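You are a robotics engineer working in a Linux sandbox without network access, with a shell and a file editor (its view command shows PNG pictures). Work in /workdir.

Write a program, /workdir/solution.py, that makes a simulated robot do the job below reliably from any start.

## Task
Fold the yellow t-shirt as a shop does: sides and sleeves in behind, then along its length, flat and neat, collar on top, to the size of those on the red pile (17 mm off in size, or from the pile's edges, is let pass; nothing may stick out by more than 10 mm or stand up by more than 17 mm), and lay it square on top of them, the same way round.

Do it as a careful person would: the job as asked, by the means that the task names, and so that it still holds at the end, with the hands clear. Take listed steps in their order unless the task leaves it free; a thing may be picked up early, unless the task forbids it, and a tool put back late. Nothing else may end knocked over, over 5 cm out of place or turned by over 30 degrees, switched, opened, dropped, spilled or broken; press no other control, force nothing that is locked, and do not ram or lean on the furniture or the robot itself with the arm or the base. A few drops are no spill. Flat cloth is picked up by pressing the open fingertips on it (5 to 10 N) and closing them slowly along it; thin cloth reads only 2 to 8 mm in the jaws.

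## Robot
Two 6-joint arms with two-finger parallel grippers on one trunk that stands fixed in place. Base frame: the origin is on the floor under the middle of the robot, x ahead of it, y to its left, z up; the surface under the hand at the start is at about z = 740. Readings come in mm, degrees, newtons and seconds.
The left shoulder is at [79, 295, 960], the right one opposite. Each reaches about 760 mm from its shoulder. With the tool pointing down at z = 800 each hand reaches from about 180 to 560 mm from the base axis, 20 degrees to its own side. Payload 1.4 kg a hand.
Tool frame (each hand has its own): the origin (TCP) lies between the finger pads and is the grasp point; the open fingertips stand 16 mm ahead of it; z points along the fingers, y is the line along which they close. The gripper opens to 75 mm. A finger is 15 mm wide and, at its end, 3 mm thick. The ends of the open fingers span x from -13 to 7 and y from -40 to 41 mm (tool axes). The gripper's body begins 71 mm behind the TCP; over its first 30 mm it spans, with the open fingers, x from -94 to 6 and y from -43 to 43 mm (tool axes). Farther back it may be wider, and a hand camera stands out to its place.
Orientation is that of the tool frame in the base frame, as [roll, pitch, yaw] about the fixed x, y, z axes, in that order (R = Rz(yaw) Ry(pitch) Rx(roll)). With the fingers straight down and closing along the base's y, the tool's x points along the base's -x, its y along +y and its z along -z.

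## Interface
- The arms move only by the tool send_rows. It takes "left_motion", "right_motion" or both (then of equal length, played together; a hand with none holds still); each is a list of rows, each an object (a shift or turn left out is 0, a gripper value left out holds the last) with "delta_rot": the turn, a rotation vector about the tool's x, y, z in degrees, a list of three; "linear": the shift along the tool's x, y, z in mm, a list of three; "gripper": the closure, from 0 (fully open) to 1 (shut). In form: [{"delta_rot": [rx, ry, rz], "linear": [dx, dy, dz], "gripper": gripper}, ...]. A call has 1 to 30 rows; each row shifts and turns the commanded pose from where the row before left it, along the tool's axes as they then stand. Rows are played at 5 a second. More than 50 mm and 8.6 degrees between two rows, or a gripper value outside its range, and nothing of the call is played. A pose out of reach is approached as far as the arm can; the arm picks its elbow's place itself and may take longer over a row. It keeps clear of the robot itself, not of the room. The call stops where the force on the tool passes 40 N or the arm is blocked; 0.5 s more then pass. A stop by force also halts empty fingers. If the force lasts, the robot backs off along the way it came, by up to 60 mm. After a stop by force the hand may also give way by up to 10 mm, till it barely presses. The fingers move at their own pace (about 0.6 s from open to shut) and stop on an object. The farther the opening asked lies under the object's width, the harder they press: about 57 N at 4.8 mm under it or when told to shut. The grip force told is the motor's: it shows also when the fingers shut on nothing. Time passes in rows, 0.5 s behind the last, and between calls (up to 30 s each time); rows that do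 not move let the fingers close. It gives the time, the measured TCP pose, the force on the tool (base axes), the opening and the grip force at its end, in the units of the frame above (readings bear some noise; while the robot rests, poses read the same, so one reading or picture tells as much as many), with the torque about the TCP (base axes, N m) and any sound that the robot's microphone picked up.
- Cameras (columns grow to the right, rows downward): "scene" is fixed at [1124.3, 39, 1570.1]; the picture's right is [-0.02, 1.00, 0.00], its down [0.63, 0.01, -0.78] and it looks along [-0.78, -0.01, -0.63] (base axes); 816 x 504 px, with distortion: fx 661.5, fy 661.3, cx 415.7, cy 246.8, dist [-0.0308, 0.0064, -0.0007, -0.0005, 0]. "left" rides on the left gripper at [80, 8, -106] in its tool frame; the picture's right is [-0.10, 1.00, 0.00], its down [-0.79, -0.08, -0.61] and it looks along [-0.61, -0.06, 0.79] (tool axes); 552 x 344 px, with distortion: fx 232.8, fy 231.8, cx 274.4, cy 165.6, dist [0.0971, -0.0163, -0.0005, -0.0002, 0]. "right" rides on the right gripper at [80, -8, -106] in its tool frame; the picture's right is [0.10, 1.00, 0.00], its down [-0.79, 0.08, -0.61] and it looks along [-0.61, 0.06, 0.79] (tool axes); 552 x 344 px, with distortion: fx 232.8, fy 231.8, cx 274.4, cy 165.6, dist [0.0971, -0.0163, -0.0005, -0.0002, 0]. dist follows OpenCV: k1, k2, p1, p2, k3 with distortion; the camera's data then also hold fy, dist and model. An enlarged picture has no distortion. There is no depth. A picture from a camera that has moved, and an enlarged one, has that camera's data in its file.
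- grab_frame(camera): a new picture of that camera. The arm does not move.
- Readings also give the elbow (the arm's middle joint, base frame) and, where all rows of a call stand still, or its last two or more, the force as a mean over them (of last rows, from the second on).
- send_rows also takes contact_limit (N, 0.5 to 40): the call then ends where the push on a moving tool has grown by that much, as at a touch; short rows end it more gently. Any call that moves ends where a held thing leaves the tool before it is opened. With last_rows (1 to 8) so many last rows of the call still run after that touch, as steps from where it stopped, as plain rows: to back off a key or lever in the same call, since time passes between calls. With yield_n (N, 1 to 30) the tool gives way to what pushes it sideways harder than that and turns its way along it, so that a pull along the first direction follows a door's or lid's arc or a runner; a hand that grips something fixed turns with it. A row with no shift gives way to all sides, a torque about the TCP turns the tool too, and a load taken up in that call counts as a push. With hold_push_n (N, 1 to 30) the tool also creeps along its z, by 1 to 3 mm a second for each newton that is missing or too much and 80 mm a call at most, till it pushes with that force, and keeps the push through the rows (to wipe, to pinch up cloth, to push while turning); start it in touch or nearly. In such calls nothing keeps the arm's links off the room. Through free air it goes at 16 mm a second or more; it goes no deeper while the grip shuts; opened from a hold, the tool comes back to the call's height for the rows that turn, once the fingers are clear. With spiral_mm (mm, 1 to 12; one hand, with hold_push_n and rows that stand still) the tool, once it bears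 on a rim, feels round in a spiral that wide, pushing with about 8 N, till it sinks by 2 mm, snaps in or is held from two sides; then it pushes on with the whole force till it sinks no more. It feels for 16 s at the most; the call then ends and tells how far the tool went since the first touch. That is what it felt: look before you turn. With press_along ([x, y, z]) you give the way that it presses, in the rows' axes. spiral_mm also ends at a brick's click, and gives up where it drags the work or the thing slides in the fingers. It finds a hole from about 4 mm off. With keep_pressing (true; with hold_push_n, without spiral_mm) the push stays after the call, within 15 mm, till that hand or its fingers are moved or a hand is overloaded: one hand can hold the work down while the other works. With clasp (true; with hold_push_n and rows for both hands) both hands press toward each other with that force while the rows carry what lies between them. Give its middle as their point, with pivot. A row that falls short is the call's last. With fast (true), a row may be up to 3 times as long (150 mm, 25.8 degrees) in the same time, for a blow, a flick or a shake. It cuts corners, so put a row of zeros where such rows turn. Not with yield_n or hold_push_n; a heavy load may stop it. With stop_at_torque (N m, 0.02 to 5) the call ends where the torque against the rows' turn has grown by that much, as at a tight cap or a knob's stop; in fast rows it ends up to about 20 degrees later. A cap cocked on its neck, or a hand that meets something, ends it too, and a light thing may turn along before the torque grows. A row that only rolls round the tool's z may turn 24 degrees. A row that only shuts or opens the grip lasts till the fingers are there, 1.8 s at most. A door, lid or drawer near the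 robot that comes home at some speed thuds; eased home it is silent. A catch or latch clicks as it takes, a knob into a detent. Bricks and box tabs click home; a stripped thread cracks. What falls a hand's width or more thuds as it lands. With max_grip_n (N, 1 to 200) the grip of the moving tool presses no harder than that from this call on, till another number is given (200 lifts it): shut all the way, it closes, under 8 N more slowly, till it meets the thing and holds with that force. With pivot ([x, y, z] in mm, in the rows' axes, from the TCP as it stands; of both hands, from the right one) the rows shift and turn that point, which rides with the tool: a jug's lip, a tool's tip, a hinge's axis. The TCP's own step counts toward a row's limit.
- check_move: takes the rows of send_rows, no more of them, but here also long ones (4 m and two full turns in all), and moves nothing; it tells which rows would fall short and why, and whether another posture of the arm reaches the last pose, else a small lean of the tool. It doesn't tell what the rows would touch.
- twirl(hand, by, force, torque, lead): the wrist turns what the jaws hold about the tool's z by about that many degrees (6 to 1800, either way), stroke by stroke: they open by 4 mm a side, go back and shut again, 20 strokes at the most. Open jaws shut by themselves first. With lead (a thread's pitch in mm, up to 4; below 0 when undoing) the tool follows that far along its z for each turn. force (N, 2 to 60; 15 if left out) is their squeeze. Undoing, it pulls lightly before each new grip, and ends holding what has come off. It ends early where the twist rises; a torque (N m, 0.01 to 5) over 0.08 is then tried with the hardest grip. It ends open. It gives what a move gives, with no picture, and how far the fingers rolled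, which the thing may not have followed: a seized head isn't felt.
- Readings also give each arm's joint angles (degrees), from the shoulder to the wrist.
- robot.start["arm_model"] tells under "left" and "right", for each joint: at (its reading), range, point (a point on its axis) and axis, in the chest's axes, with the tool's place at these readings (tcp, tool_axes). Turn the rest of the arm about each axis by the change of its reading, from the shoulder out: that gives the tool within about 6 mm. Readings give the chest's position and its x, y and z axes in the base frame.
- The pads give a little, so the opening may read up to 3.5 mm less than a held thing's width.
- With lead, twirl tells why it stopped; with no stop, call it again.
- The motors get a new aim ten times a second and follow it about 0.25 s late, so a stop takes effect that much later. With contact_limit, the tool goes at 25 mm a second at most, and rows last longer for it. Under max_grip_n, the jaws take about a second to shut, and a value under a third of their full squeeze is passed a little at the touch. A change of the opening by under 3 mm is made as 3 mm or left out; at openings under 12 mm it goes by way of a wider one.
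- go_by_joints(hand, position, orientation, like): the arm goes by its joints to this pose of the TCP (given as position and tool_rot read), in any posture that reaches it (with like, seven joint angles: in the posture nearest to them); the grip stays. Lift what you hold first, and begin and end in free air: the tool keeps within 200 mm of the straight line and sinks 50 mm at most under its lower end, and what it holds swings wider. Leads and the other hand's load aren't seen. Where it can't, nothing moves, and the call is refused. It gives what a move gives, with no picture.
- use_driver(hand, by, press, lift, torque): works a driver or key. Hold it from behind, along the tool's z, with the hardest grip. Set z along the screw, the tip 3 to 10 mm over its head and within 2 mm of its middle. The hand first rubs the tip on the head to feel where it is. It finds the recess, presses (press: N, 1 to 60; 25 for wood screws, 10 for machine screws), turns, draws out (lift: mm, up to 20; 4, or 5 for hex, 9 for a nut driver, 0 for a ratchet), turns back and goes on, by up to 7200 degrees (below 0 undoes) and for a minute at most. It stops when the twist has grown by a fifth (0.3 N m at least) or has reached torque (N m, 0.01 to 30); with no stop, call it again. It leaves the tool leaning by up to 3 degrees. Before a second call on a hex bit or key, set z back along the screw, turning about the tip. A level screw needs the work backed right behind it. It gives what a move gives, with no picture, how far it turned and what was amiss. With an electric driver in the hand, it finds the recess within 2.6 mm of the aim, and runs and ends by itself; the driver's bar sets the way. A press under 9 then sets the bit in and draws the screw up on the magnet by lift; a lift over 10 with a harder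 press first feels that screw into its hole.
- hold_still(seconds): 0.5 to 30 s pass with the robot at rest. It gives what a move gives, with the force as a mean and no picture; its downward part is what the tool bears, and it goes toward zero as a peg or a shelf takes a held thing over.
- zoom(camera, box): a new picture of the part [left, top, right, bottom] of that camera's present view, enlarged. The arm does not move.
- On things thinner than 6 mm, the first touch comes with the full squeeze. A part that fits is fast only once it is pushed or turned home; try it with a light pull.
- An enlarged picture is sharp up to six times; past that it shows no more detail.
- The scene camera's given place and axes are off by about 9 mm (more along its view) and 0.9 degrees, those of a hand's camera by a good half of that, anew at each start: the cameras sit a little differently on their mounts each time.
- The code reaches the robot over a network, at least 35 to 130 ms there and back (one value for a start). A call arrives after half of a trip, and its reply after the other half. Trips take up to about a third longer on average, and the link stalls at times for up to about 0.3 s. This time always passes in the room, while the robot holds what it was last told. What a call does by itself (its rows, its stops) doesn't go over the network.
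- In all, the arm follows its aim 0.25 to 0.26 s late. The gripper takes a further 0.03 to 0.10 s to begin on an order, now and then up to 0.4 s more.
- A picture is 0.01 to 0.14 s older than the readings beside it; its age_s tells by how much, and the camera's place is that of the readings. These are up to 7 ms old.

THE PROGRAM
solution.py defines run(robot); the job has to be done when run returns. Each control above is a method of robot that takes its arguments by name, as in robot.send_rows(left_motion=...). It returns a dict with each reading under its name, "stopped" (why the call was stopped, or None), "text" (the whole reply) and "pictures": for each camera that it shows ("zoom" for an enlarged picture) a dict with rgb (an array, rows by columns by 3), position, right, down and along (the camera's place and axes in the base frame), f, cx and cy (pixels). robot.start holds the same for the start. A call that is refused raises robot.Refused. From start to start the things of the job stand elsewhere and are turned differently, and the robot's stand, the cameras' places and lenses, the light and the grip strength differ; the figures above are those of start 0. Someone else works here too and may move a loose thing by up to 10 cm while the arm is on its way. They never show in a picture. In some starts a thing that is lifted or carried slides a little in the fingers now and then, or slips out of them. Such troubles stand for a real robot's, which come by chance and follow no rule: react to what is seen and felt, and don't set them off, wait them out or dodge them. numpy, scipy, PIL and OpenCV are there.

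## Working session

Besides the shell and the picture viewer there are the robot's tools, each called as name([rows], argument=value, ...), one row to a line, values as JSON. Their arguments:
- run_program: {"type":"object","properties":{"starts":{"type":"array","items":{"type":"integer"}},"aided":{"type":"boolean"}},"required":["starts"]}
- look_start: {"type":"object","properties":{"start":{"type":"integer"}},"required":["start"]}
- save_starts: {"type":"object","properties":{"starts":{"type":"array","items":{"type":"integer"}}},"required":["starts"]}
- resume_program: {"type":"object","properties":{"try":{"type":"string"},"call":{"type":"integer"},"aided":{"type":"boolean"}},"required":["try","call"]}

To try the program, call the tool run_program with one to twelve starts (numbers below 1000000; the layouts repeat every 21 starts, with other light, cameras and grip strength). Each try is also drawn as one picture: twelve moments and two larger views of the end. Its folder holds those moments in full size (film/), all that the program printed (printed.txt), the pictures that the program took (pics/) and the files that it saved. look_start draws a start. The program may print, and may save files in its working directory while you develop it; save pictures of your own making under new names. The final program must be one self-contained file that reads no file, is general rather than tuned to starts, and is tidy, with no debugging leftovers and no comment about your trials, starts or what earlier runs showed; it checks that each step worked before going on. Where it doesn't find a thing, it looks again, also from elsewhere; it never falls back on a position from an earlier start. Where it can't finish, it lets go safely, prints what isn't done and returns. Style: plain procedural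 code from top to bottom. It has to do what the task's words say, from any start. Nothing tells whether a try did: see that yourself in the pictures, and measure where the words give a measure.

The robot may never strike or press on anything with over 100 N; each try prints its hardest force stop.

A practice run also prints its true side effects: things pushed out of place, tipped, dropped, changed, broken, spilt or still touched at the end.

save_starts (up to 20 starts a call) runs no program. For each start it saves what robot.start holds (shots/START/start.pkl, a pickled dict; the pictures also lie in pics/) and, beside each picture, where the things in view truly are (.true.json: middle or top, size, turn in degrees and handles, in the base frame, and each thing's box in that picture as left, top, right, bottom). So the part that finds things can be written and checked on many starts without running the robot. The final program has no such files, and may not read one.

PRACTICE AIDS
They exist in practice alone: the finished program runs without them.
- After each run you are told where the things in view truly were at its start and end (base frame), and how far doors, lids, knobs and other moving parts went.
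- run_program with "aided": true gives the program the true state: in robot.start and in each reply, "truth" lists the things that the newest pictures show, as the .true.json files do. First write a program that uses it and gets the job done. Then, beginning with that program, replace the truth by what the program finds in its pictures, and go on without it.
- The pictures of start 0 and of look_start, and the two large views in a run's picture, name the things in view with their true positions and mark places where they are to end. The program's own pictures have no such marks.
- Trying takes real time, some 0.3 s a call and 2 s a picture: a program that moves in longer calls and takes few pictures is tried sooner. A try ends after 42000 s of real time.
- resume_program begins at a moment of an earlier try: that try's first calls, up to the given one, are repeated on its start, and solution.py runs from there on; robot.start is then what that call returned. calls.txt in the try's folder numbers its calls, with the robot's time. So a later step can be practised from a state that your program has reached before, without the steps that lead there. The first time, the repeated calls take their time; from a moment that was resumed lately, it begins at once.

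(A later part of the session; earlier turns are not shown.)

```bash
cd /workdir/dev; cat parts/p3_hands.py
```

```text
# ---------------------------------------------------------------- where the hands can work

UNFIT = 100.0                                            # the strain of a posture that can't be taken
EASY = 6.5                                               # the most strain for a move that has to be exact


def off_box(points, low, high):
    """Distance from points to a box, below 0 inside."""
    outside = np.maximum(low - points, points - high)
    return length(np.maximum(outside, 0)) + np.minimum(outside.max(-1), 0)


def off_pile(bot, points):
    return off_box(from_table(bot.pile.pose, points), -bot.pile.size / 2, bot.pile.size / 2)


def off_platform(points):
    return off_box(points, PLATFORM[0, :2], PLATFORM[1, :2])


def lying_room(bot, points):
    """How far points lie inside the part of the table that is free and can be seen."""
    return np.minimum(np.minimum(table_room(bot, points) + 10, off_pile(bot, points) - 10), off_platform(points) + 20)


def pinching_room(bot, hand, points, jaws=None):
    """How far points lie inside the part of the table where a hand can pinch, with its jaws near a bearing if one is given."""
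    way = points - bot.arms[hand].root[:2]
    reach = 662 if jaws is None else 545 + 1.3 * np.minimum(np.abs(wrap(bearing(way) - jaws, 180)) + 25, 90)
    return np.min([reach - length(way), off_platform(points) - 40, table_room(bot, points) - 20, off_pile(bot, points) - 35], 0)


def laying_room(bot, hand, points):
    """How far points lie inside the part of the table where a hand can put cloth down."""
    radius = length(points - bot.arms[hand].root[:2])
    return np.min([720 - radius, off_platform(points) - 40, off_pile(bot, points) - 35], 0)


def lifting_room(bot, hand, tips):
    return np.minimum(765 - length(tips - bot.arms[hand].root), length(tips[..., :2] - bot.arms[hand].root[:2]) - 190)


def pair_room(bot, places):
    """Roughly the room between the arms with their hands at these places, by hand; below 0 where they meet or cross."""
    if len(places) < 2:
        return np.array([np.inf])
    rooms = []
    for hand in HANDS:
        root = bot.arms[hand].root[:2]
        way, other = places[hand] - root, places[OTHER[hand]] - root
        along = np.clip((other * way).sum(-1) / length(way) ** 2, 0, 1)[..., None]
        behind = SIDE[hand] * wrap(bearing(other) - bearing(way)) > 0
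        rooms.append(np.where(behind, -1, 1) * length(other - along * way))
    return np.where(np.maximum(*rooms) > 0, np.abs(rooms).min(0), -50) - 115


def ease(*rooms):
    """One figure for several margins, each given for a few points: the less, the easier."""
    return sum((np.exp(-np.maximum(room, 0) / 25) + np.maximum(-room, 0) / 4).sum(tuple(range(1, room.ndim))) for room in rooms)


def pinching_cost(bot, hands, poses, grips, jaws):
    """How hard it is for one hand to pinch, or for two at once; the grips and the bearing of the jaws are given in the frame of each pose."""
    places = dict(zip(hands, np.moveaxis(placed(poses, grips), 1, 0)))
    return ease(pair_room(bot, places),
                *(pinching_room(bot, hand, places[hand], None if jaws is None else poses[:, 2] + jaws) for hand in places))


def all_poses(bot):
    """Places on the table near the arms, each with every bearing, that of the pile among them."""
    poses = np.mgrid[0:860:20, -840:841:20, 0:360:7.5].reshape(3, -1).T + [0, 0, bot.pile.pose[2] % 7.5]
    return poses[(table_room(bot, poses[:, :2]) > 0) & (np.max([laying_room(bot, hand, poses[:, :2]) for hand in HANDS], 0) > -20)]


def best_few(poses, cost, count):
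    """Indices of the cheapest poses that differ clearly from each other."""
    chosen = []
    for i in np.argsort(cost)[:100 * count]:
        if (length(poses[chosen, :2] - poses[i, :2]) + 3 * np.abs(wrap(poses[chosen, 2] - poses[i, 2])) > 45).all():
            chosen.append(i)
    return chosen[:count]


# ---------------------------------------------------------------- postures for a move

THINNEST = 0.8                                           # the least opening at which the jaws hold cloth
PINCH_LEANS = np.array([-35.0, -25, -15, 0, 10, 20, 28, 35, 40, 44])
# Ways to hold a hand that carries cloth: its lean away from the shoulder, its lean sideways and its roll.
STANCES = np.array(list(itertools.product(range(-30, 121, 15), range(-60, 61, 20), range(-120, 121, 15))), float)


def crowding(gap):
    return 3 * np.exp(-np.maximum(gap, 0) / 15) + (gap < 7) * (UNFIT - gap / 3)


def strain(bot, hand, q, others=None):
    """How ill postures suit an arm, by the room left to its joints and around its links."""
    arm = bot.arms[hand]
    balls = arm_balls(arm, q)
    gap = room_around(balls, np.where(off_pile(bot, balls[..., :2]) < BALL_RADII, bot.pile.top, bot.table_z))
    if others is not None:
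        gap = np.minimum(gap, room_between(balls, others) - 16)
    room = joint_room(arm, q)
    return 3 * np.exp(-np.maximum(room, 0) / 7) + (room < 2) * (UNFIT - room) + crowding(gap)


def touching_postures(bot, hand, places, jaws, leans, tilt=(0, 0, 0)):
    """Postures with both fingertips on a level at these places, the jaws along these bearings; or tilted from there by a rotation vector."""
    tips = places + 7 * np.abs(np.sin(np.radians(leans)))[..., None] * [0, 0, 1]
    q = joints_for(bot.arms[hand], tips, twist(tilt) @ pointing_down(jaws + 90, leans))
    return q, 0.5 * (leans / 40) ** 2 + 0.3 * (q[..., 5] / 90) ** 2


def stance_tools(arm, tips, stances):
    lean, sideways, roll = np.moveaxis(stances, -1, 0)
    return turn(2, bearing(tips - arm.root)) @ (turn(1, 180 - lean) @ turn(0, sideways) @ turn(2, roll))


def turn_about_vertical(tools, first):
    m = tools @ first.T
    return np.degrees(np.arctan2(m[..., 1, 0] - m[..., 0, 1], m[..., 0, 0] + m[..., 1, 1]))


def plan_hand(bot, hand, tips, jaws, turns, slack, dip, others):
    """Postures that pinch at the first of these places of the tip and go through the rest, and how far they miss what is wanted.

    The jaws should close along the bearing `jaws`, and then turn by `turns`. The two figures in `slack` tell
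    by how many degrees each may be missed. At the pinch the jaws dip toward that bearing by `dip` degrees.
    Near the table the fingers should point down.
    """
    arm = bot.arms[hand]
    heights = tips[:, 2] - tips[[0, -1], 2].max()
    slacks = slack[1] * (1 + np.maximum(heights, 0) / 150)
    miss, leans = (x.ravel() for x in np.meshgrid(np.arange(0, 360, 10.0), PINCH_LEANS))
    q, cost = touching_postures(bot, hand, tips[0], jaws + miss, leans, np.r_[dip * heading(jaws + 90), 0])
    rolls = q[:, 5:] + SIDE[hand] * (turns - wrap(bearing(tips - arm.root) - bearing(tips[0] - arm.root)))
    misses = (wrap(miss, 180) / slack[0]) ** 2
    best = np.argmin(cost + misses + strain(bot, hand, q, None if others is None else others[0])
                     + (np.maximum(np.abs(rolls) - 100, 0) / slacks).max(1) ** 2)
    start, first = q[best], tip_pose(arm, q[best])[1]

    tips, others = tips[1:], None if others is None else others[1:]
    tools = stance_tools(arm, tips[:, None], STANCES)
    q = joints_for(arm, tips[:, None], tools)
    costs = (strain(bot, hand, q, None if others is None else others[:, None])
             + tools[..., 2, 2] * (0.4 + 2.5 * np.exp(-np.maximum(heights[1:, None], 0) / 60))
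             + (wrap(turn_about_vertical(tools, first) - turns[1:, None]) / slacks[1:, None]) ** 2)
    kept = np.argsort(costs, 1)[:, :200]
    total, last, links = np.zeros(1), start[None], []
    for postures, cost, keep in zip(q, costs, kept):
        steps = total + (((postures[keep, None] - last) / 30) ** 2).sum(-1)
        links.append(steps.argmin(1))
        total, last = steps.min(1) + cost[keep], postures[keep]
    chosen = [total.argmin()]
    for link in links[:0:-1]:
        chosen.insert(0, link[chosen[0]])
    stances = STANCES[kept[np.arange(len(tips)), chosen]]
    rough, smooth = (joints_for(arm, tips, stance_tools(arm, tips, s))
                     for s in (stances, ndimage.gaussian_filter1d(stances, 0.8, axis=0, mode="nearest")))
    path = np.vstack([start, np.where(strain(bot, hand, smooth, others)[:, None] < UNFIT - 3, smooth, rough)])
    twisted = wrap(turn_about_vertical(tip_pose(arm, path[-1])[1], first) - turns[-1])
    return path, misses[best] + 0.5 * (twisted / slack[1]) ** 2


def plan_move(bot, tracks, jaws, turns, slack, combs=None, dip=0.0):
    """A move for one or two hands: each pinches at the start of its track, carries along it, opens and combs on.

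    `tracks`, `jaws` and `combs` are given by hand; see plan_hand for the rest.
    """
    tracks = {hand: np.vstack([track, track[-1] + np.outer([0.5, 1], combs[hand] if combs else np.zeros(3))])
              for hand, track in tracks.items()}
    count = len(next(iter(tracks.values())))
    turns = np.r_[turns, [turns[-1]] * 2]
    balls = {hand: None if hand in tracks else arm_balls(bot.arms[hand], np.tile(PARKED, (count, 1))) for hand in HANDS}
    paths, misses = {}, {}
    for hand in list(tracks) * len(tracks):
        paths[hand], misses[hand] = plan_hand(bot, hand, tracks[hand], jaws[hand], turns, slack, dip, balls[OTHER[hand]])
        balls[hand] = arm_balls(bot.arms[hand], paths[hand])
    total = sum(misses[hand] + strain(bot, hand, paths[hand], balls[OTHER[hand]]).max() for hand in paths)
    return SimpleNamespace(paths=paths, strain=total, opening=36.0, force=7.0, thinnest=THINNEST, speeds=220.0,
                           follows=np.zeros((2, 2)), trim=None, then=None, neck=None, face_up=None)


def easiest(moves):
    return min(moves, key=lambda move: move.strain)


def plan_draw(bot, starts, ends, level, jaws, swing):
    """The move that pinches the cloth's edge at one or two places on a level and draws it a short way, turning by `swing`."""
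    share, heights = np.array([0, 0, 0.3, 0.7, 1, 1]), np.array([0, 16, 24, 24, 18, 12])
    tracks = [at_height(start + share[:, None] * (end - start), level + heights) for start, end in zip(starts, ends)]
    move = easiest(plan_move(bot, dict(zip(hands, tracks)), dict.fromkeys(hands, jaws), swing * share, (20, 10)) for hands in (HANDS, HANDS[::-1]))
    move.follows, move.speeds = np.eye(2), 120.0
    return move


def shifted(bot, hand, q, shift):
    tip, tool = tip_pose(bot.arms[hand], q)
    return joints_for(bot.arms[hand], tip + shift, tool)


def backed_off(bot, postures, heights):
    """For each hand's posture the postures that raise it by these heights, drawn back along its fingers as far as the arms need."""
    options, costs, balls = {}, {}, {}
    share = np.linspace(0, 1, 5)[:, None, None]
    for hand in HANDS:
        options[hand], costs[hand] = PARKED[None, None], np.zeros(1)
        if hand in postures:
            fingers = tip_pose(bot.arms[hand], postures[hand])[1][:, 2]
            ways = (1 - share) * [0, 0, 1] + share * fingers / min(fingers[2], -0.6)
            options[hand] = shifted(bot, hand, postures[hand], np.array(heights, float)[:, None] * ways)
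            costs[hand] = strain(bot, hand, options[hand]).mean(1) + share.ravel()
        balls[hand] = arm_balls(bot.arms[hand], options[hand])
    total = costs["left"][:, None] + costs["right"] + crowding(room_between(balls["left"][:, None], balls["right"]) - 16).mean(-1)
    best = dict(zip(HANDS, np.unravel_index(total.argmin(), total.shape)))
    return {hand: list(options[hand][best[hand]]) for hand in postures}


# ---------------------------------------------------------------- pinching and carrying

def holding(bot, hand, thinnest=THINNEST):
    return thinnest < bot.reply[hand + "_gripper_width"] < 25


def come_down(bot, paths, heights, opening):
    """Bring the hands above the starts of their paths; a hand with none goes out of the way.

    Gives the postures at these heights through which they go on down, or None if they didn't get there.
    """
    ways = backed_off(bot, {hand: path[0] for hand, path in paths.items()}, (120, *heights))
    for _ in range(2):
        arrived = travel(bot, {hand: ways[hand][0] if hand in ways else PARKED for hand in HANDS}, opening)
        regain_aim(bot)
        if arrived:
            return {hand: way[1:] for hand, way in ways.items()}


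def pinch(bot, move):
    """Press the open fingertips on the cloth and close them slowly. Tells whether all hands hold cloth."""
    ways = come_down(bot, move.paths, (30, 4), move.opening)
    if not ways:
        return False
    for hand, path in move.paths.items():
        ways[hand] += [pushing(bot.arms[hand], path[0], [0, 0, -force]) for force in move.force + np.r_[-4, 0.15 * np.arange(-3, 4)]]
    return (play(bot, ways, [None] * 5 + [*between(move.opening, 13, 3), 0], np.r_[260, [130] * 9])
            and all(holding(bot, hand, move.thinnest) for hand in ways))


def let_go(bot, combs):
    """Open the fingers, comb on through the postures given for each hand, and lift the hands off the cloth."""
    regain_aim(bot)
    paths = {hand: [shifted(bot, hand, joints_aimed(bot, hand), [0, 0, z]) for z in (0.5, 0)] + list(comb) for hand, comb in combs.items()}
    lifts = backed_off(bot, {hand: path[-1] for hand, path in paths.items()}, (25, 75, 140))
    slow = max(len(path) for path in paths.values()) + 1
    play(bot, {hand: paths[hand] + lifts[hand] for hand in paths}, [32], np.r_[[140] * slow, 300, 450])


def onto_marks(bot, marks):
    """The shifts that bring the hands to their marks."""
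    return {hand: np.clip(mark - tip_now(bot, hand), -15, 15) for hand, mark in marks.items()}


def carry_out(bot, move):
    """Pinch, carry and let go. Tells whether the cloth stayed in the fingers all the way.

    Where a hand has pinched a little off its mark, its track ends off by the matrix `move.follows` times as much.
    Before the hands let go, `move.trim(bot, marks)`, if given, tells how they still have to shift.
    If one hand loses the cloth, the other goes on, or puts it back if it hasn't come far.
    """
    dev_move(bot, move)  #DEV
    if not pinch(bot, move):
        dev_note(bot, "missed", move)  #DEV
        let_go(bot, {hand: [] for hand in move.paths})
        return False
    dev_note(bot, "got", move)  #DEV
    paths = {}
    for hand, path in move.paths.items():
        off = (tip_now(bot, hand) - tip_pose(bot.arms[hand], path[0])[0])[:2]
        paths[hand] = shifted(bot, hand, path[1:], at_height(between(off, move.follows @ off, len(path) - 1), 0))
    marks = {hand: tip_pose(bot.arms[hand], path[-3])[0] for hand, path in paths.items()}
    done = (play(bot, {hand: path[:-2] for hand, path in paths.items()}, speed=move.speeds)
            and all(holding(bot, hand) for hand in paths))
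    dev_note(bot, "laid" if done else "lost", move)  #DEV
    if not done and any(holding(bot, hand) for hand in paths):
        regain_aim(bot)
        reached = sum(length(tip_pose(bot.arms[hand], path[:-3])[0] - tip_now(bot, hand)) for hand, path in paths.items()).argmin()
        play(bot, {hand: path[reached + 1:-2] if reached > 2 else [*path[reached::-1], shifted(bot, hand, move.paths[hand][0], [0, 0, 12])]
                   for hand, path in paths.items()})
    for _ in range(2 if done and move.trim else 0):
        shifts = move.trim(bot, marks)
        dev_say("   trim", shifts, {h: tip_now(bot, h) - m for h, m in marks.items()})  #DEV
        trimmed = {hand: shifted(bot, hand, path[-3:], shifts[hand]) for hand, path in paths.items()}
        balls = [arm_balls(bot.arms[hand], trimmed.get(hand, PARKED)) for hand in HANDS]
        if max(length(shift) for shift in shifts.values()) < 6 or room_between(*balls).min() < 12:
            break
        paths = trimmed
        if not play(bot, {hand: path[:1] for hand, path in paths.items()}, speed=110):
            break
    dev_trimmed(bot, move, marks, done)  #DEV
    let_go(bot, {hand: path[-2:] if done else [] for hand, path in paths.items()})
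    return done


# ---------------------------------------------------------------- sliding the shirt to where the arms can work

SLIDE_FORCE = 5.0


def sliding_postures(bot, hand, track, angles):
    """A few ways, each with its strain, to keep the open fingertips on cloth that moves along a track and turns by these angles."""
    leans = np.arange(-35, 51, 2.5)
    jaws = np.arange(0, 360, 15.0)[:, None, None] + angles[:, None]
    q, cost = touching_postures(bot, hand, at_height(track[:, None], bot.table_z + 4), jaws, leans)
    cost = cost + strain(bot, hand, q)
    pick = np.round(ndimage.gaussian_filter1d(cost.argmin(2).astype(float), 0.8, axis=1, mode="nearest")).astype(int)
    q, cost = np.take_along_axis(q, pick[..., None, None], 2)[:, :, 0], np.take_along_axis(cost, pick[..., None], 2)[..., 0]
    cost = cost.max(1) + UNFIT * (np.abs(np.diff(q, axis=1)).max((1, 2)) > 60)
    return [(cost[i], q[i]) for i in np.argsort(cost)[:6]]


def buckling(cloth, area, points, left, right, ways):
    """The risk that cloth buckles when it is slid by pairs of these points, with its own points going these ways.

    Cloth that lies ahead of a fingertip is pushed, and an end that hangs beyond both of them is bent.
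    """
    arms = cloth - points[:, None]
    pushed = np.maximum((arms * ways).sum(-1), 0) ** 2
    pushed = np.sqrt(np.where(length(arms)[left] < length(arms)[right], pushed[left], pushed[right]).mean(1))
    moments = (arms[..., 0] * ways[:, 1] - arms[..., 1] * ways[:, 0]) * 6 * np.ptp(cloth[:, 0]) ** 2 / area
    front, back = (np.abs((moments * (end * arms[..., 0] > 0)).mean(1)) for end in (1, -1))
    bent = np.where(points[left, 0] > points[right, 0], np.maximum(front[left], back[right]), np.maximum(back[left], front[right]))
    return 4 * ((pushed / 60) ** 6 + (bent / 600) ** 2)


def places_to_press(bot, shirt, poses):
    """Choices of hands and of points in the shirt's frame by which it can be drawn through these poses, the cheapest first.

    A pack goes by one hand. Larger cloth needs two, unless it can trail behind one, which pulls off its middle to turn it.
    """
    cloth = from_table(poses[0], shirt.points[::223])
    middle = to_table(poses[-1], cloth.mean(0))
    if np.ptp(cloth, axis=0).max() < 300:
        return [((hand,), from_table(poses[-1], [middle + offset * unit(bot.arms[hand].root[:2] - middle)]), offset / 20)
                for offset in (0, 40) for hand in HANDS]
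    points = np.mgrid[-450:450:22, -264:265:22].reshape(2, -1).T.astype(float)
    points = points[map_value(shirt.distance, to_table(poses[0], points)) < -46]
    tracks = np.moveaxis(placed(poses, points), 1, 0)
    reach = {hand: 3 * ease(pinching_room(bot, hand, tracks) - 15) / len(poses) for hand in HANDS}
    left, right = (x.ravel() for x in np.indices((len(points),) * 2))
    cost = ((180 / (length(points[left] - points[right]) + 1)) ** 4 + reach["left"][left] + reach["right"][right]
            + 3 * ease(pair_room(bot, {"left": tracks[left], "right": tracks[right]}) - 15) / len(poses))
    left, right, cost = (x[np.argsort(cost)[:1200]] for x in (left, right, cost))
    way, area = length(to_table(poses[-1], cloth) - to_table(poses[0], cloth)).mean(), len(shirt.points) * CELL ** 2
    softness = min(area / 105000, 1) ** 4
    for before, after in (poses[:2], poses[-2:]):
        ways = unit(from_table(before, to_table(after, cloth)) - cloth)
        cost += softness * buckling(cloth, area, points, left, right, ways) * min(way / 120, 1) / 2
    choices = [(HANDS, points[[left[i], right[i]]], cost[i]) for i in np.argsort(cost)[[0, 3, 9, 20]]]
    swing, shift = poses[-1, 2] - poses[0, 2], from_table(poses[0], middle) - cloth.mean(0)
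    ahead, aside = from_table(np.r_[cloth.mean(0), bearing(shift) - swing / 2], points).T
    aside += np.radians(swing) * length(cloth - cloth.mean(0)).mean() ** 2 / (length(shift) + 10)
    for hand in HANDS:
        cost = 5 + (softness * swing / 10) ** 2 + (aside / 20) ** 2 + ((ahead.max() - ahead) / 50) ** 2 + reach[hand]
        choices.append(((hand,), points[[cost.argmin()]], cost.min()))
    return sorted(choices, key=lambda choice: choice[2])[:4]


def sketch_slide(bot, shirt, pose, goal, share):
    """The poses through which the shirt slides this share of the way to a goal, its middle going straight, and the places to press.

    It turns the way round that costs less; the cost comes first.
    """
    middle = from_table(pose, shirt.points.mean(0))
    first, swing = moved(pose, *middle), wrap(goal[2] - pose[2])
    sketches = [(np.inf, None, [])]
    for swing in [swing, swing - 360 * np.sign(swing)][:1 + (abs(swing) > 140)]:
        step = share * np.r_[to_table(goal, middle) - first[:2], swing]
        poses = moved(np.linspace(first, first + step, int(max(length(step[:2]) / 35, abs(step[2]) / 9, 2)) + 2), *-middle)
        rooms = lying_room(bot, placed(poses, from_table(pose, shirt.outline[::8]))).min(1)
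        if rooms.min() > min(rooms[0], rooms[-1], 0) - 8:
            choices = places_to_press(bot, shirt, poses)
            sketches.append((choices[0][2], poses, choices))
    return min(sketches, key=lambda sketch: sketch[0])


def plan_slide(bot, poses, choices):
    """The move that presses on the shirt by the best of these choices and slides it through these poses."""
    best = SimpleNamespace(cost=np.inf)
    for hands, points, extra in choices:
        tracks = np.moveaxis(placed(poses, points), 1, 0)
        for choice in itertools.product(*(sliding_postures(bot, hand, track, poses[:, 2]) for hand, track in zip(hands, tracks))):
            paths = {hand: q for hand, (_, q) in zip(hands, choice)}
            gap = room_between(*(arm_balls(bot.arms[hand], paths.get(hand, PARKED)) for hand in HANDS)).min()
            total = sum(cost for cost, _ in choice) + crowding(gap - 16)
            if total < 7 and total / 2 + extra < best.cost:
                best = SimpleNamespace(kind="slide", strain=total, cost=total / 2 + extra, paths=paths, goal=poses[-1], then=None)
        if best.cost < extra + 1.3:
            break
    return best


def slide(bot, move):
    """Press the open fingertips on the cloth and draw it along. Tells whether the hands got there."""
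    dev_move(bot, move)  #DEV
    ways = come_down(bot, move.paths, (40, 12), FULL_OPENING)
    if not ways:
        return False
    for hand, q in move.paths.items():
        ahead = unit(np.gradient(tip_pose(bot.arms[hand], q)[0] * [1, 1, 0], axis=0))
        ahead[0] = 0
        ways[hand] += [q[0], *pushing(bot.arms[hand], q, SLIDE_FORCE * (0.4 * ahead[:, None] - [0, 0, 1]))]
    done = play(bot, ways, speed=np.r_[260, 130, 130, 130, [200] * (len(q) - 1)])
    dev_note(bot, "slid", move)  #DEV
    regain_aim(bot)
    play(bot, backed_off(bot, {hand: joints_now(bot, hand) for hand in ways}, (1, 30, 110)), speed=np.array([200, 200, 400]))
    return done


def plan_way(bot, shirt, pose, cost_at, strain_at, present):
    """The slide toward a pose at which the next move is easy; None if there is none. One that goes only part of the way costs more.

    `cost_at` tells roughly how hard that move is at many poses, and `strain_at` exactly at one; `present` is its strain as things are.
    """
    middle = from_table(pose, shirt.points.mean(0))
    rim = cv2.approxPolyDP(cv2.convexHull(from_table(pose, shirt.outline).astype(np.float32)), 10, True)[:, 0]
    rim = np.vstack([rim, (rim + np.roll(rim, 1, 0)) / 2, (rim + middle) / 2])
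    middles = all_poses(bot)
    goals = moved(middles, *-middle)
    rooms = lying_room(bot, placed(goals, rim)).min(1)
    middles, goals, rooms = (x[rooms > -15] for x in (middles, goals, rooms))
    cost = (cost_at(goals) + ease(rooms) + length(middles[:, :2] - shirt.points.mean(0)) / 250
            + np.abs(wrap(goals[:, 2] - pose[2])) / 60
            + ease(np.max([715 - length(middles[:, :2] - bot.arms[hand].root[:2]) for hand in HANDS], 0)))
    chosen = np.union1d(best_few(middles, cost, 24), best_few(middles, cost + np.abs(wrap(goals[:, 2] - pose[2])) / 3, 8))
    goals, cost = goals[chosen], cost[chosen]
    chosen = np.argsort(cost + np.minimum([sketch_slide(bot, shirt, pose, goal, 1)[0] for goal in goals], 12))[:7]
    strains = np.array([strain_at(goal) for goal in goals[chosen]])
    fit = (strains < max(EASY - 2, strains.min() + 1)) & (strains < max(EASY - 2, present - 4))
    goals, cost = goals[chosen][fit], (cost[chosen] + strains / 4)[fit]
    for share in (1, 0.7, 0.45, 0.25):
        moves = [plan_slide(bot, *sketch_slide(bot, shirt, pose, goal, share)[1:]) for goal in goals]
        totals = cost + [move.cost for move in moves]
        if np.isfinite(totals).any():
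            dev_say("make way", pose, "->", goals[totals.argmin()], "share", share, "totals", totals)  #DEV
            move = moves[totals.argmin()]
            move.cost = max(move.cost, totals.min() - 7) + 8 * (1 - share) ** 0.5
            return move
    return None


def try_move(bot, shirt, pose, *ways):
    """Do the next move in the cheapest of these ways, or slide the shirt to where that is easier.

    Each way is a handicap, a function that prices the move roughly at many poses and one that plans it at a pose. Gives the move
    if it was done, False if it failed and None after a slide; and the pose at which the shirt is then to be looked for.
    """
    best, lowest = None, 6 * EASY
    for handicap, cost_at, plan_at in sorted(ways, key=lambda way: way[0]):
        if handicap < lowest:
            move = plan_at(pose)
            move.cost = 2 * max(move.strain - EASY, (cost_at(pose[None])[0] - EASY - 5) / 3, 0)
            dev_say("try at", pose, "handicap", handicap, "strain %.1f" % move.strain, "rough %.1f" % cost_at(pose[None])[0])  #DEV
            way = move.cost > 0 and plan_way(bot, shirt, pose, cost_at, lambda goal: plan_at(goal).strain, move.strain)
            move = way if way and way.cost < 6 + move.cost else move
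            if handicap + move.cost < lowest:
                best, lowest = move, handicap + move.cost
    if best is None:
        raise Spoilt("the shirt is not folded: the arms can't reach round it")
    if best.kind == "slide":
        slide(bot, best)
        return None, best.goal
    return carry_out(bot, best) and best, pose
```

```bash
cd /workdir/dev; cat parts/p0_head.py parts/p1_arm.py
```

```text
"""Spread a crumpled yellow t-shirt, fold it as a shop does and lay it on the red pile.

Lengths are in mm and angles in degrees; places are in the robot's base frame.
"""
import itertools
import time
from types import SimpleNamespace

import cv2
import numpy as np
from scipy import ndimage
from scipy.optimize import least_squares
from scipy.spatial import cKDTree
from scipy.spatial.transform import Rotation

HANDS = ("left", "right")
SIDE = {"left": 1, "right": -1}
OTHER = {"left": "right", "right": "left"}
TABLE_HEIGHT = 740.0
PATIENCE = 40000.0                                       # seconds on the clock, after which no more is tried
ROUND = 6600.0                                           # about what it takes of them to do the job once
MOST_ROUNDS = 12


class GiveUp(Exception):
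    """A step could not be done; the text says which."""


class Spoilt(GiveUp):
    """The shirt doesn't lie as it should, and has to be spread out afresh."""


def time_left(bot):
    return bot.began + PATIENCE - time.time()


# ---------------------------------------------------------------- geometry

def turn(axis, degrees):
    """Rotation matrices about x, y or z (axis 0, 1 or 2)."""
    a = np.radians(np.asarray(degrees, float))
    i, j = (axis + 1) % 3, (axis + 2) % 3
    m = np.zeros(a.shape + (3, 3))
    m[..., axis, axis] = 1
    m[..., i, i] = m[..., j, j] = np.cos(a)
    m[..., j, i] = np.sin(a)
    m[..., i, j] = -np.sin(a)
    return m


def twist(vector):
    return Rotation.from_rotvec(vector, degrees=True).as_matrix()


def length(v):
    return np.linalg.norm(v, axis=-1)


def unit(v):
    return v / np.maximum(length(v), 1e-9)[..., None]


def bearing(v):
    return np.degrees(np.arctan2(v[..., 1], v[..., 0]))


def heading(degrees):
    a = np.radians(degrees)
    return np.stack([np.cos(a), np.sin(a)], -1)


def wrap(degrees, period=360):
    return (degrees + period / 2) % period - period / 2


def at_height(xy, z):
    xy = np.asarray(xy, float)
    return np.stack(np.broadcast_arrays(xy[..., 0], xy[..., 1], z), -1)


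def to_table(pose, points):
    """Points given in a flat frame (x, y, turn), as places on the table."""
    return np.asarray(points, float) @ turn(2, pose[2])[:2, :2].T + pose[:2]


def from_table(pose, points):
    return (np.asarray(points, float) - pose[:2]) @ turn(2, pose[2])[:2, :2]


def placed(poses, points):
    """Points given in each of many flat frames, as places on the table."""
    points = np.asarray(points, float)
    along = heading(poses[:, None, 2])
    return poses[:, None, :2] + along * points[:, :1] + along[..., ::-1] * [-1, 1] * points[:, 1:]


def moved(poses, x, y=0.0, degrees=0.0):
    """One or many flat frames, shifted along their own axes and then turned."""
    along = heading(poses[..., 2])
    return at_height(poses[..., :2] + x * along + y * along[..., ::-1] * [-1, 1], poses[..., 2] + degrees)


def mirrored(point):
    return np.array([point, point], float) * [[1, 1], [1, -1]]


def corners_of(size):
    return np.asarray(size) / 2 * [[1, 1], [-1, 1], [-1, -1], [1, -1]]


def between(a, b, count):
    """So many even steps from a, left out, to b."""
    return np.linspace(a, b, max(int(np.ceil(count)), 1) + 1)[1:]


def disk(radius):
    return cv2.getStructuringElement(cv2.MORPH_ELLIPSE, (2 * radius + 1, 2 * radius + 1))
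# ---------------------------------------------------------------- the arms

JOINT_LOW = np.array([-148.0, -88, 24, -88, 20, -118])
JOINT_HIGH = np.array([173.0, 118, 175, 88, 160, 118])
STIFFNESS = np.array([80.0, 80, 80, 10, 10, 10])         # N m per radian
UPPER_ARM, FOREARM, FOREARM_CRANK, WRIST = 264.0, 252.3, 13.76, 73.8
WRIST_TO_TIP = np.array([47.0, 0, 182.5])                # tool axes; the tip is midway between the fingertips
TIP_TO_TCP = np.array([-3.0, 0, -16])
FULL_OPENING = 75.0
PLATFORM = np.array([[-60.0, -420, 833], [180, 420, 893]])
# Balls that cover a gripper and its camera: place from the tip in tool axes, and radius.
HAND_BALLS = np.array([[77.0, 0, -122, 20], [30, 0, -140, 16], [-47, 0, -135, 34], [-12, 30, -98, 16],
                       [-12, -30, -98, 16], [-82, 30, -98, 16], [-82, -30, -98, 16], [-18, 0, -55, 18]])
BALL_RADII = np.r_[[40.0, 40, 52, 40, 40, 42, 40, 36], HAND_BALLS[:, 3]]
PARKED = np.array([-55.0, -15, 95, 75, 90, 0])


def arm_model(hand, errors):
    """An arm with these errors: of its joints (offset, sag, play), of its camera and of its root."""
    offset, sag, play, camera_shift, camera_turn, shift, tilt = np.split(errors, [6, 12, 18, 21, 24, 27])
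    return SimpleNamespace(side=SIDE[hand], root=[60, 300 * SIDE[hand], 960] + shift, upright=twist(np.r_[tilt, 0]),
                           offset=offset, sag=sag, play=play, camera_shift=camera_shift, camera_turn=camera_turn)


AS_TOLD = {hand: arm_model(hand, np.zeros(29)) for hand in HANDS}


def arm_chain(arm, q):
    """For joint angles: a point on each joint's axis, the axes, the tip's place and the tool's axes."""
    q, s = np.moveaxis(np.asarray(q, float), -1, 0), arm.side
    plane = arm.upright @ turn(2, -s * q[0])
    shoulder = arm.root + 20 * plane[..., 0]
    elbow = shoulder + UPPER_ARM * (plane @ turn(1, q[1]))[..., 2]
    knuckle = elbow + FOREARM * (plane @ turn(1, q[1] + q[2] - FOREARM_CRANK))[..., 2]
    pitched = plane @ turn(1, q[1] + q[2] + q[3])
    wrist = knuckle + WRIST * pitched[..., 2]
    tool = pitched @ turn(0, -s * (q[4] - 90)) @ turn(2, -s * q[5])
    points = np.stack([shoulder - 20 * plane[..., 0], shoulder, elbow, knuckle, wrist, wrist], -2)
    axes = np.stack([-s * plane[..., 2]] + 3 * [plane[..., 1]] + [-s * pitched[..., 0], -s * tool[..., 2]], -2)
    return points, axes, wrist + tool @ WRIST_TO_TIP, tool


def tip_pose(arm, q):
    return arm_chain(arm, q)[2:]


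def joints_for(arm, tip, tool):
    """Joint angles for a pose; beyond the arm's reach the elbow comes out straight, outside its range."""
    s = arm.side
    wrist = (tip - tool @ WRIST_TO_TIP - arm.root) @ arm.upright
    swing = bearing(wrist)
    m = turn(2, -swing) @ (arm.upright.T @ tool)
    pitch = (np.arctan2(m[..., 0, 2], m[..., 2, 2]) + 1) % (2 * np.pi) - 1
    out = length(wrist[..., :2]) - 20 - WRIST * np.sin(pitch)
    up = wrist[..., 2] - WRIST * np.cos(pitch)
    bend = np.arccos(np.clip((out ** 2 + up ** 2 - UPPER_ARM ** 2 - FOREARM ** 2) / (2 * UPPER_ARM * FOREARM), -1, 1))
    shoulder = np.degrees(np.arctan2(out, up) - np.arctan2(FOREARM * np.sin(bend), UPPER_ARM + FOREARM * np.cos(bend)))
    elbow = np.degrees(bend) + FOREARM_CRANK
    return np.stack([-s * swing, shoulder, elbow, np.degrees(pitch) - shoulder - elbow,
                     90 + s * np.degrees(np.arcsin(np.clip(m[..., 1, 2], -1, 1))),
                     -s * np.degrees(np.arctan2(m[..., 1, 0], m[..., 1, 1]))], -1)


def pointing_down(yaw, lean=0.0, roll=0.0):
    """Tool axes with the fingers down and leaning toward yaw; with no roll the jaws close across that way."""
    return turn(2, yaw) @ turn(1, 180 - np.asarray(lean, float)) @ turn(2, roll)


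def joint_room(arm, q):
    return np.minimum(q - arm.offset - JOINT_LOW, JOINT_HIGH - q + arm.offset).min(-1)


def arm_balls(arm, q):
    points, axes, tip, tool = arm_chain(arm, q)
    _, shoulder, elbow, knuckle, wrist, _ = np.moveaxis(points, -2, 0)
    links = [(2 * shoulder + elbow) / 3, (shoulder + 2 * elbow) / 3, elbow, (2 * elbow + knuckle) / 3,
             (elbow + 2 * knuckle) / 3, knuckle, wrist + 60 * arm.side * axes[..., 4, :], wrist]
    return np.concatenate([np.stack(links, -2), tip[..., None, :] + HAND_BALLS[:, :3] @ np.swapaxes(tool, -1, -2)], -2)


def room_around(balls, floor):
    """Least gap from an arm to the robot's platform and to the level `floor`."""
    outside = np.maximum(np.maximum(PLATFORM[0] - balls, balls - PLATFORM[1]), 0)
    return (np.minimum(length(outside) - 14, balls[..., 2] - floor) - BALL_RADII)[..., 2:].min(-1)


def room_between(balls, others):
    squares = (balls ** 2).sum(-1)[..., None] + (others ** 2).sum(-1)[..., None, :] - 2 * balls @ np.swapaxes(others, -1, -2)
    return (np.sqrt(np.abs(squares)) - BALL_RADII[:, None] - BALL_RADII).min((-1, -2))


def weight_torques(arm, q):
    """Torque of the arm's own weight about each joint, N m."""
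    points, axes, _, tool = arm_chain(arm, q)
    _, shoulder, elbow, knuckle, wrist, _ = np.moveaxis(points, -2, 0)
    masses = [(1.4, (shoulder + elbow) / 2), (0.95, (elbow + knuckle) / 2), (0.46, 0.2 * knuckle + 0.8 * wrist),
              (0.38, wrist), (0.7, wrist + tool @ [5, 0, 80])]
    return sum((np.cross(place[..., None, :] - points, [0, 0, -0.00981 * mass]) * axes).sum(-1) * (np.arange(6) <= link)
               for link, (mass, place) in enumerate(masses, 1))


def joint_error(arm, torques):
    """How far the joints truly stand from their readings."""
    return arm.offset + arm.sag * torques + arm.play * np.tanh(torques / 0.05)


def pushing(arm, q, force):
    """The joint aim with which the soft arm, held at q, pushes its tip with this force."""
    points, axes, tip, _ = arm_chain(arm, q)
    return q + np.degrees((np.cross(tip[..., None, :] - points, force) * axes).sum(-1) / 1000 / STIFFNESS)


def as_read(arm, q):
    return q - joint_error(arm, weight_torques(arm, q))


def as_true(arm, q):
    return q + joint_error(arm, weight_torques(arm, q))


def read_joints(reply, hand):
    tool = Rotation.from_euler("xyz", reply[hand + "_tool_rot"], degrees=True).as_matrix()
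    return joints_for(AS_TOLD[hand], reply[hand + "_position"] - tool @ TIP_TO_TCP, tool)


def joints_now(bot, hand):
    return as_true(bot.arms[hand], read_joints(bot.reply, hand))


def joints_aimed(bot, hand):
    return as_true(bot.arms[hand], bot.aim[hand])


def tip_now(bot, hand):
    return tip_pose(bot.arms[hand], joints_now(bot, hand))[0]


def row_steps(hand, path):
    """Shifts and turns of the TCP, in its own axes, along a path of joint angles."""
    tip, tool = tip_pose(AS_TOLD[hand], path)
    back = np.swapaxes(tool[:-1], 1, 2)
    shifts = (back @ np.diff(tip + tool @ TIP_TO_TCP, axis=0)[..., None])[..., 0]
    return shifts, Rotation.from_matrix(back @ tool[1:]).as_rotvec(degrees=True)


def play(bot, paths, openings=(), speed=220.0):
    """Move the hands together through true joint angles, with an opening (or None) for each step.

    Steps too long for one row at this speed (mm a second, one for all steps or for each) are divided.
    Tells whether the move ran to its end.
    """
    count = max(len(path) for path in paths.values())
    paths = {hand: np.vstack([bot.aim[hand], as_read(bot.arms[hand], np.array(path))])[np.minimum(np.arange(count + 1), len(path))]
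             for hand, path in paths.items()}
    parts = np.ones(count, int)
    for hand, path in paths.items():
        beyond_reach = np.maximum(JOINT_LOW[2] - path[1:, 2:3], 0)
        path[1:] = np.clip(path[1:] + beyond_reach * [0, -0.5, 1, -0.5, 0, 0], JOINT_LOW, JOINT_HIGH - 1.5)
        shifts, turns = row_steps(hand, path)
        parts = np.maximum(parts, np.ceil(np.maximum(5 * length(shifts) / speed, length(turns) / 17) - 0.1).astype(int))
    rows = {}
    for hand, path in paths.items():
        fine = np.vstack([path[:1]] + [between(a, b, n) for a, b, n in zip(path, path[1:], parts)])
        rows[hand] = [{"linear": s.tolist(), "delta_rot": t.tolist()} for s, t in zip(*row_steps(hand, fine))]
        for index, opening in zip(np.cumsum(parts) - parts, openings):
            if opening is not None:
                rows[hand][index]["gripper"] = float(1 - opening / FULL_OPENING)
        bot.aim[hand] = path[-1]
    fast = any(length(row["linear"]) > 49.9 or length(row["delta_rot"]) > 8.55 for hand in rows for row in rows[hand])
    for first in range(0, parts.sum(), 30):
        bot.reply = bot.robot.send_rows(**{hand + "_motion": rows[hand][first:first + 30] for hand in rows}, fast=bool(fast))
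        if bot.reply["stopped"] or "out of reach" in bot.reply["text"]:
            for hand in rows:
                bot.aim[hand] = read_joints(bot.reply, hand)
                bot.aim_lost.add(hand)
            return False
    return True


def shortfall(gaps):
    """By how much the gaps along each way (the last axis) get smaller than nothing and than they are at its ends."""
    return np.maximum(np.minimum(np.minimum(gaps[..., 0], gaps[..., -1]), 0)[..., None] - gaps, 0).max(-1)


def travel(bot, goals, opening=None):
    """Bring hands through free air to these joint angles, by a way on which the arms meet nothing."""
    ways, balls, costs = {}, {}, {}
    for hand, arm in bot.arms.items():
        start = joints_aimed(bot, hand)
        goal = goals.get(hand, start)
        detours = np.random.default_rng(0).normal([0, -10, 0, 0, 0, 0], [22, 18, 18, 20, 15, 10], (150, 6))
        vias = np.vstack([(start + goal) / 2, start, goal, (start + goal) / 2 + detours, start + detours[:40], goal + detours[:40]])
        vias = np.clip(vias, JOINT_LOW + 4, JOINT_HIGH - 4) if hand in goals else start[None]
        q = np.swapaxes(np.concatenate([np.linspace(start, vias, 9), between(vias, goal, 8)]), 0, 1)
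        own = arm_balls(arm, q)
        cost = (shortfall(room_around(own, bot.table_z + 60) - 5) + shortfall(tip_pose(arm, q)[0][..., 2] - bot.table_z - 130)
                + (np.diff(q, axis=1) ** 2).sum((1, 2)) / 500)
        kept = np.unique(np.r_[np.argsort(cost)[:90:3], np.arange(min(len(q), 3))])
        ways[hand], balls[hand], costs[hand] = q[kept], own[kept], cost[kept]
    total = costs["left"][:, None] + costs["right"] + shortfall(room_between(balls["left"][:, None], balls["right"]) - 28)
    best = dict(zip(HANDS, np.unravel_index(total.argmin(), total.shape)))
    return play(bot, {hand: ways[hand][best[hand], [4, 8, 12, 16]] for hand in goals}, [opening], 480)


def regain_aim(bot):
    """After a move that was cut short the commanded pose is unknown: command a known one."""
    for hand in sorted(bot.aim_lost):
        tip, tool = tip_pose(AS_TOLD[hand], bot.aim[hand])
        try:
            bot.reply = bot.robot.go_by_joints(hand=hand, position=(tip + tool @ TIP_TO_TCP).tolist(),
                                               orientation=Rotation.from_matrix(tool).as_euler("xyz", degrees=True).tolist(),
                                               like=bot.reply[hand + "_joint angles"])
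            bot.aim_lost.discard(hand)
        except bot.robot.Refused:
            bot.aim[hand] = read_joints(bot.reply, hand)
```

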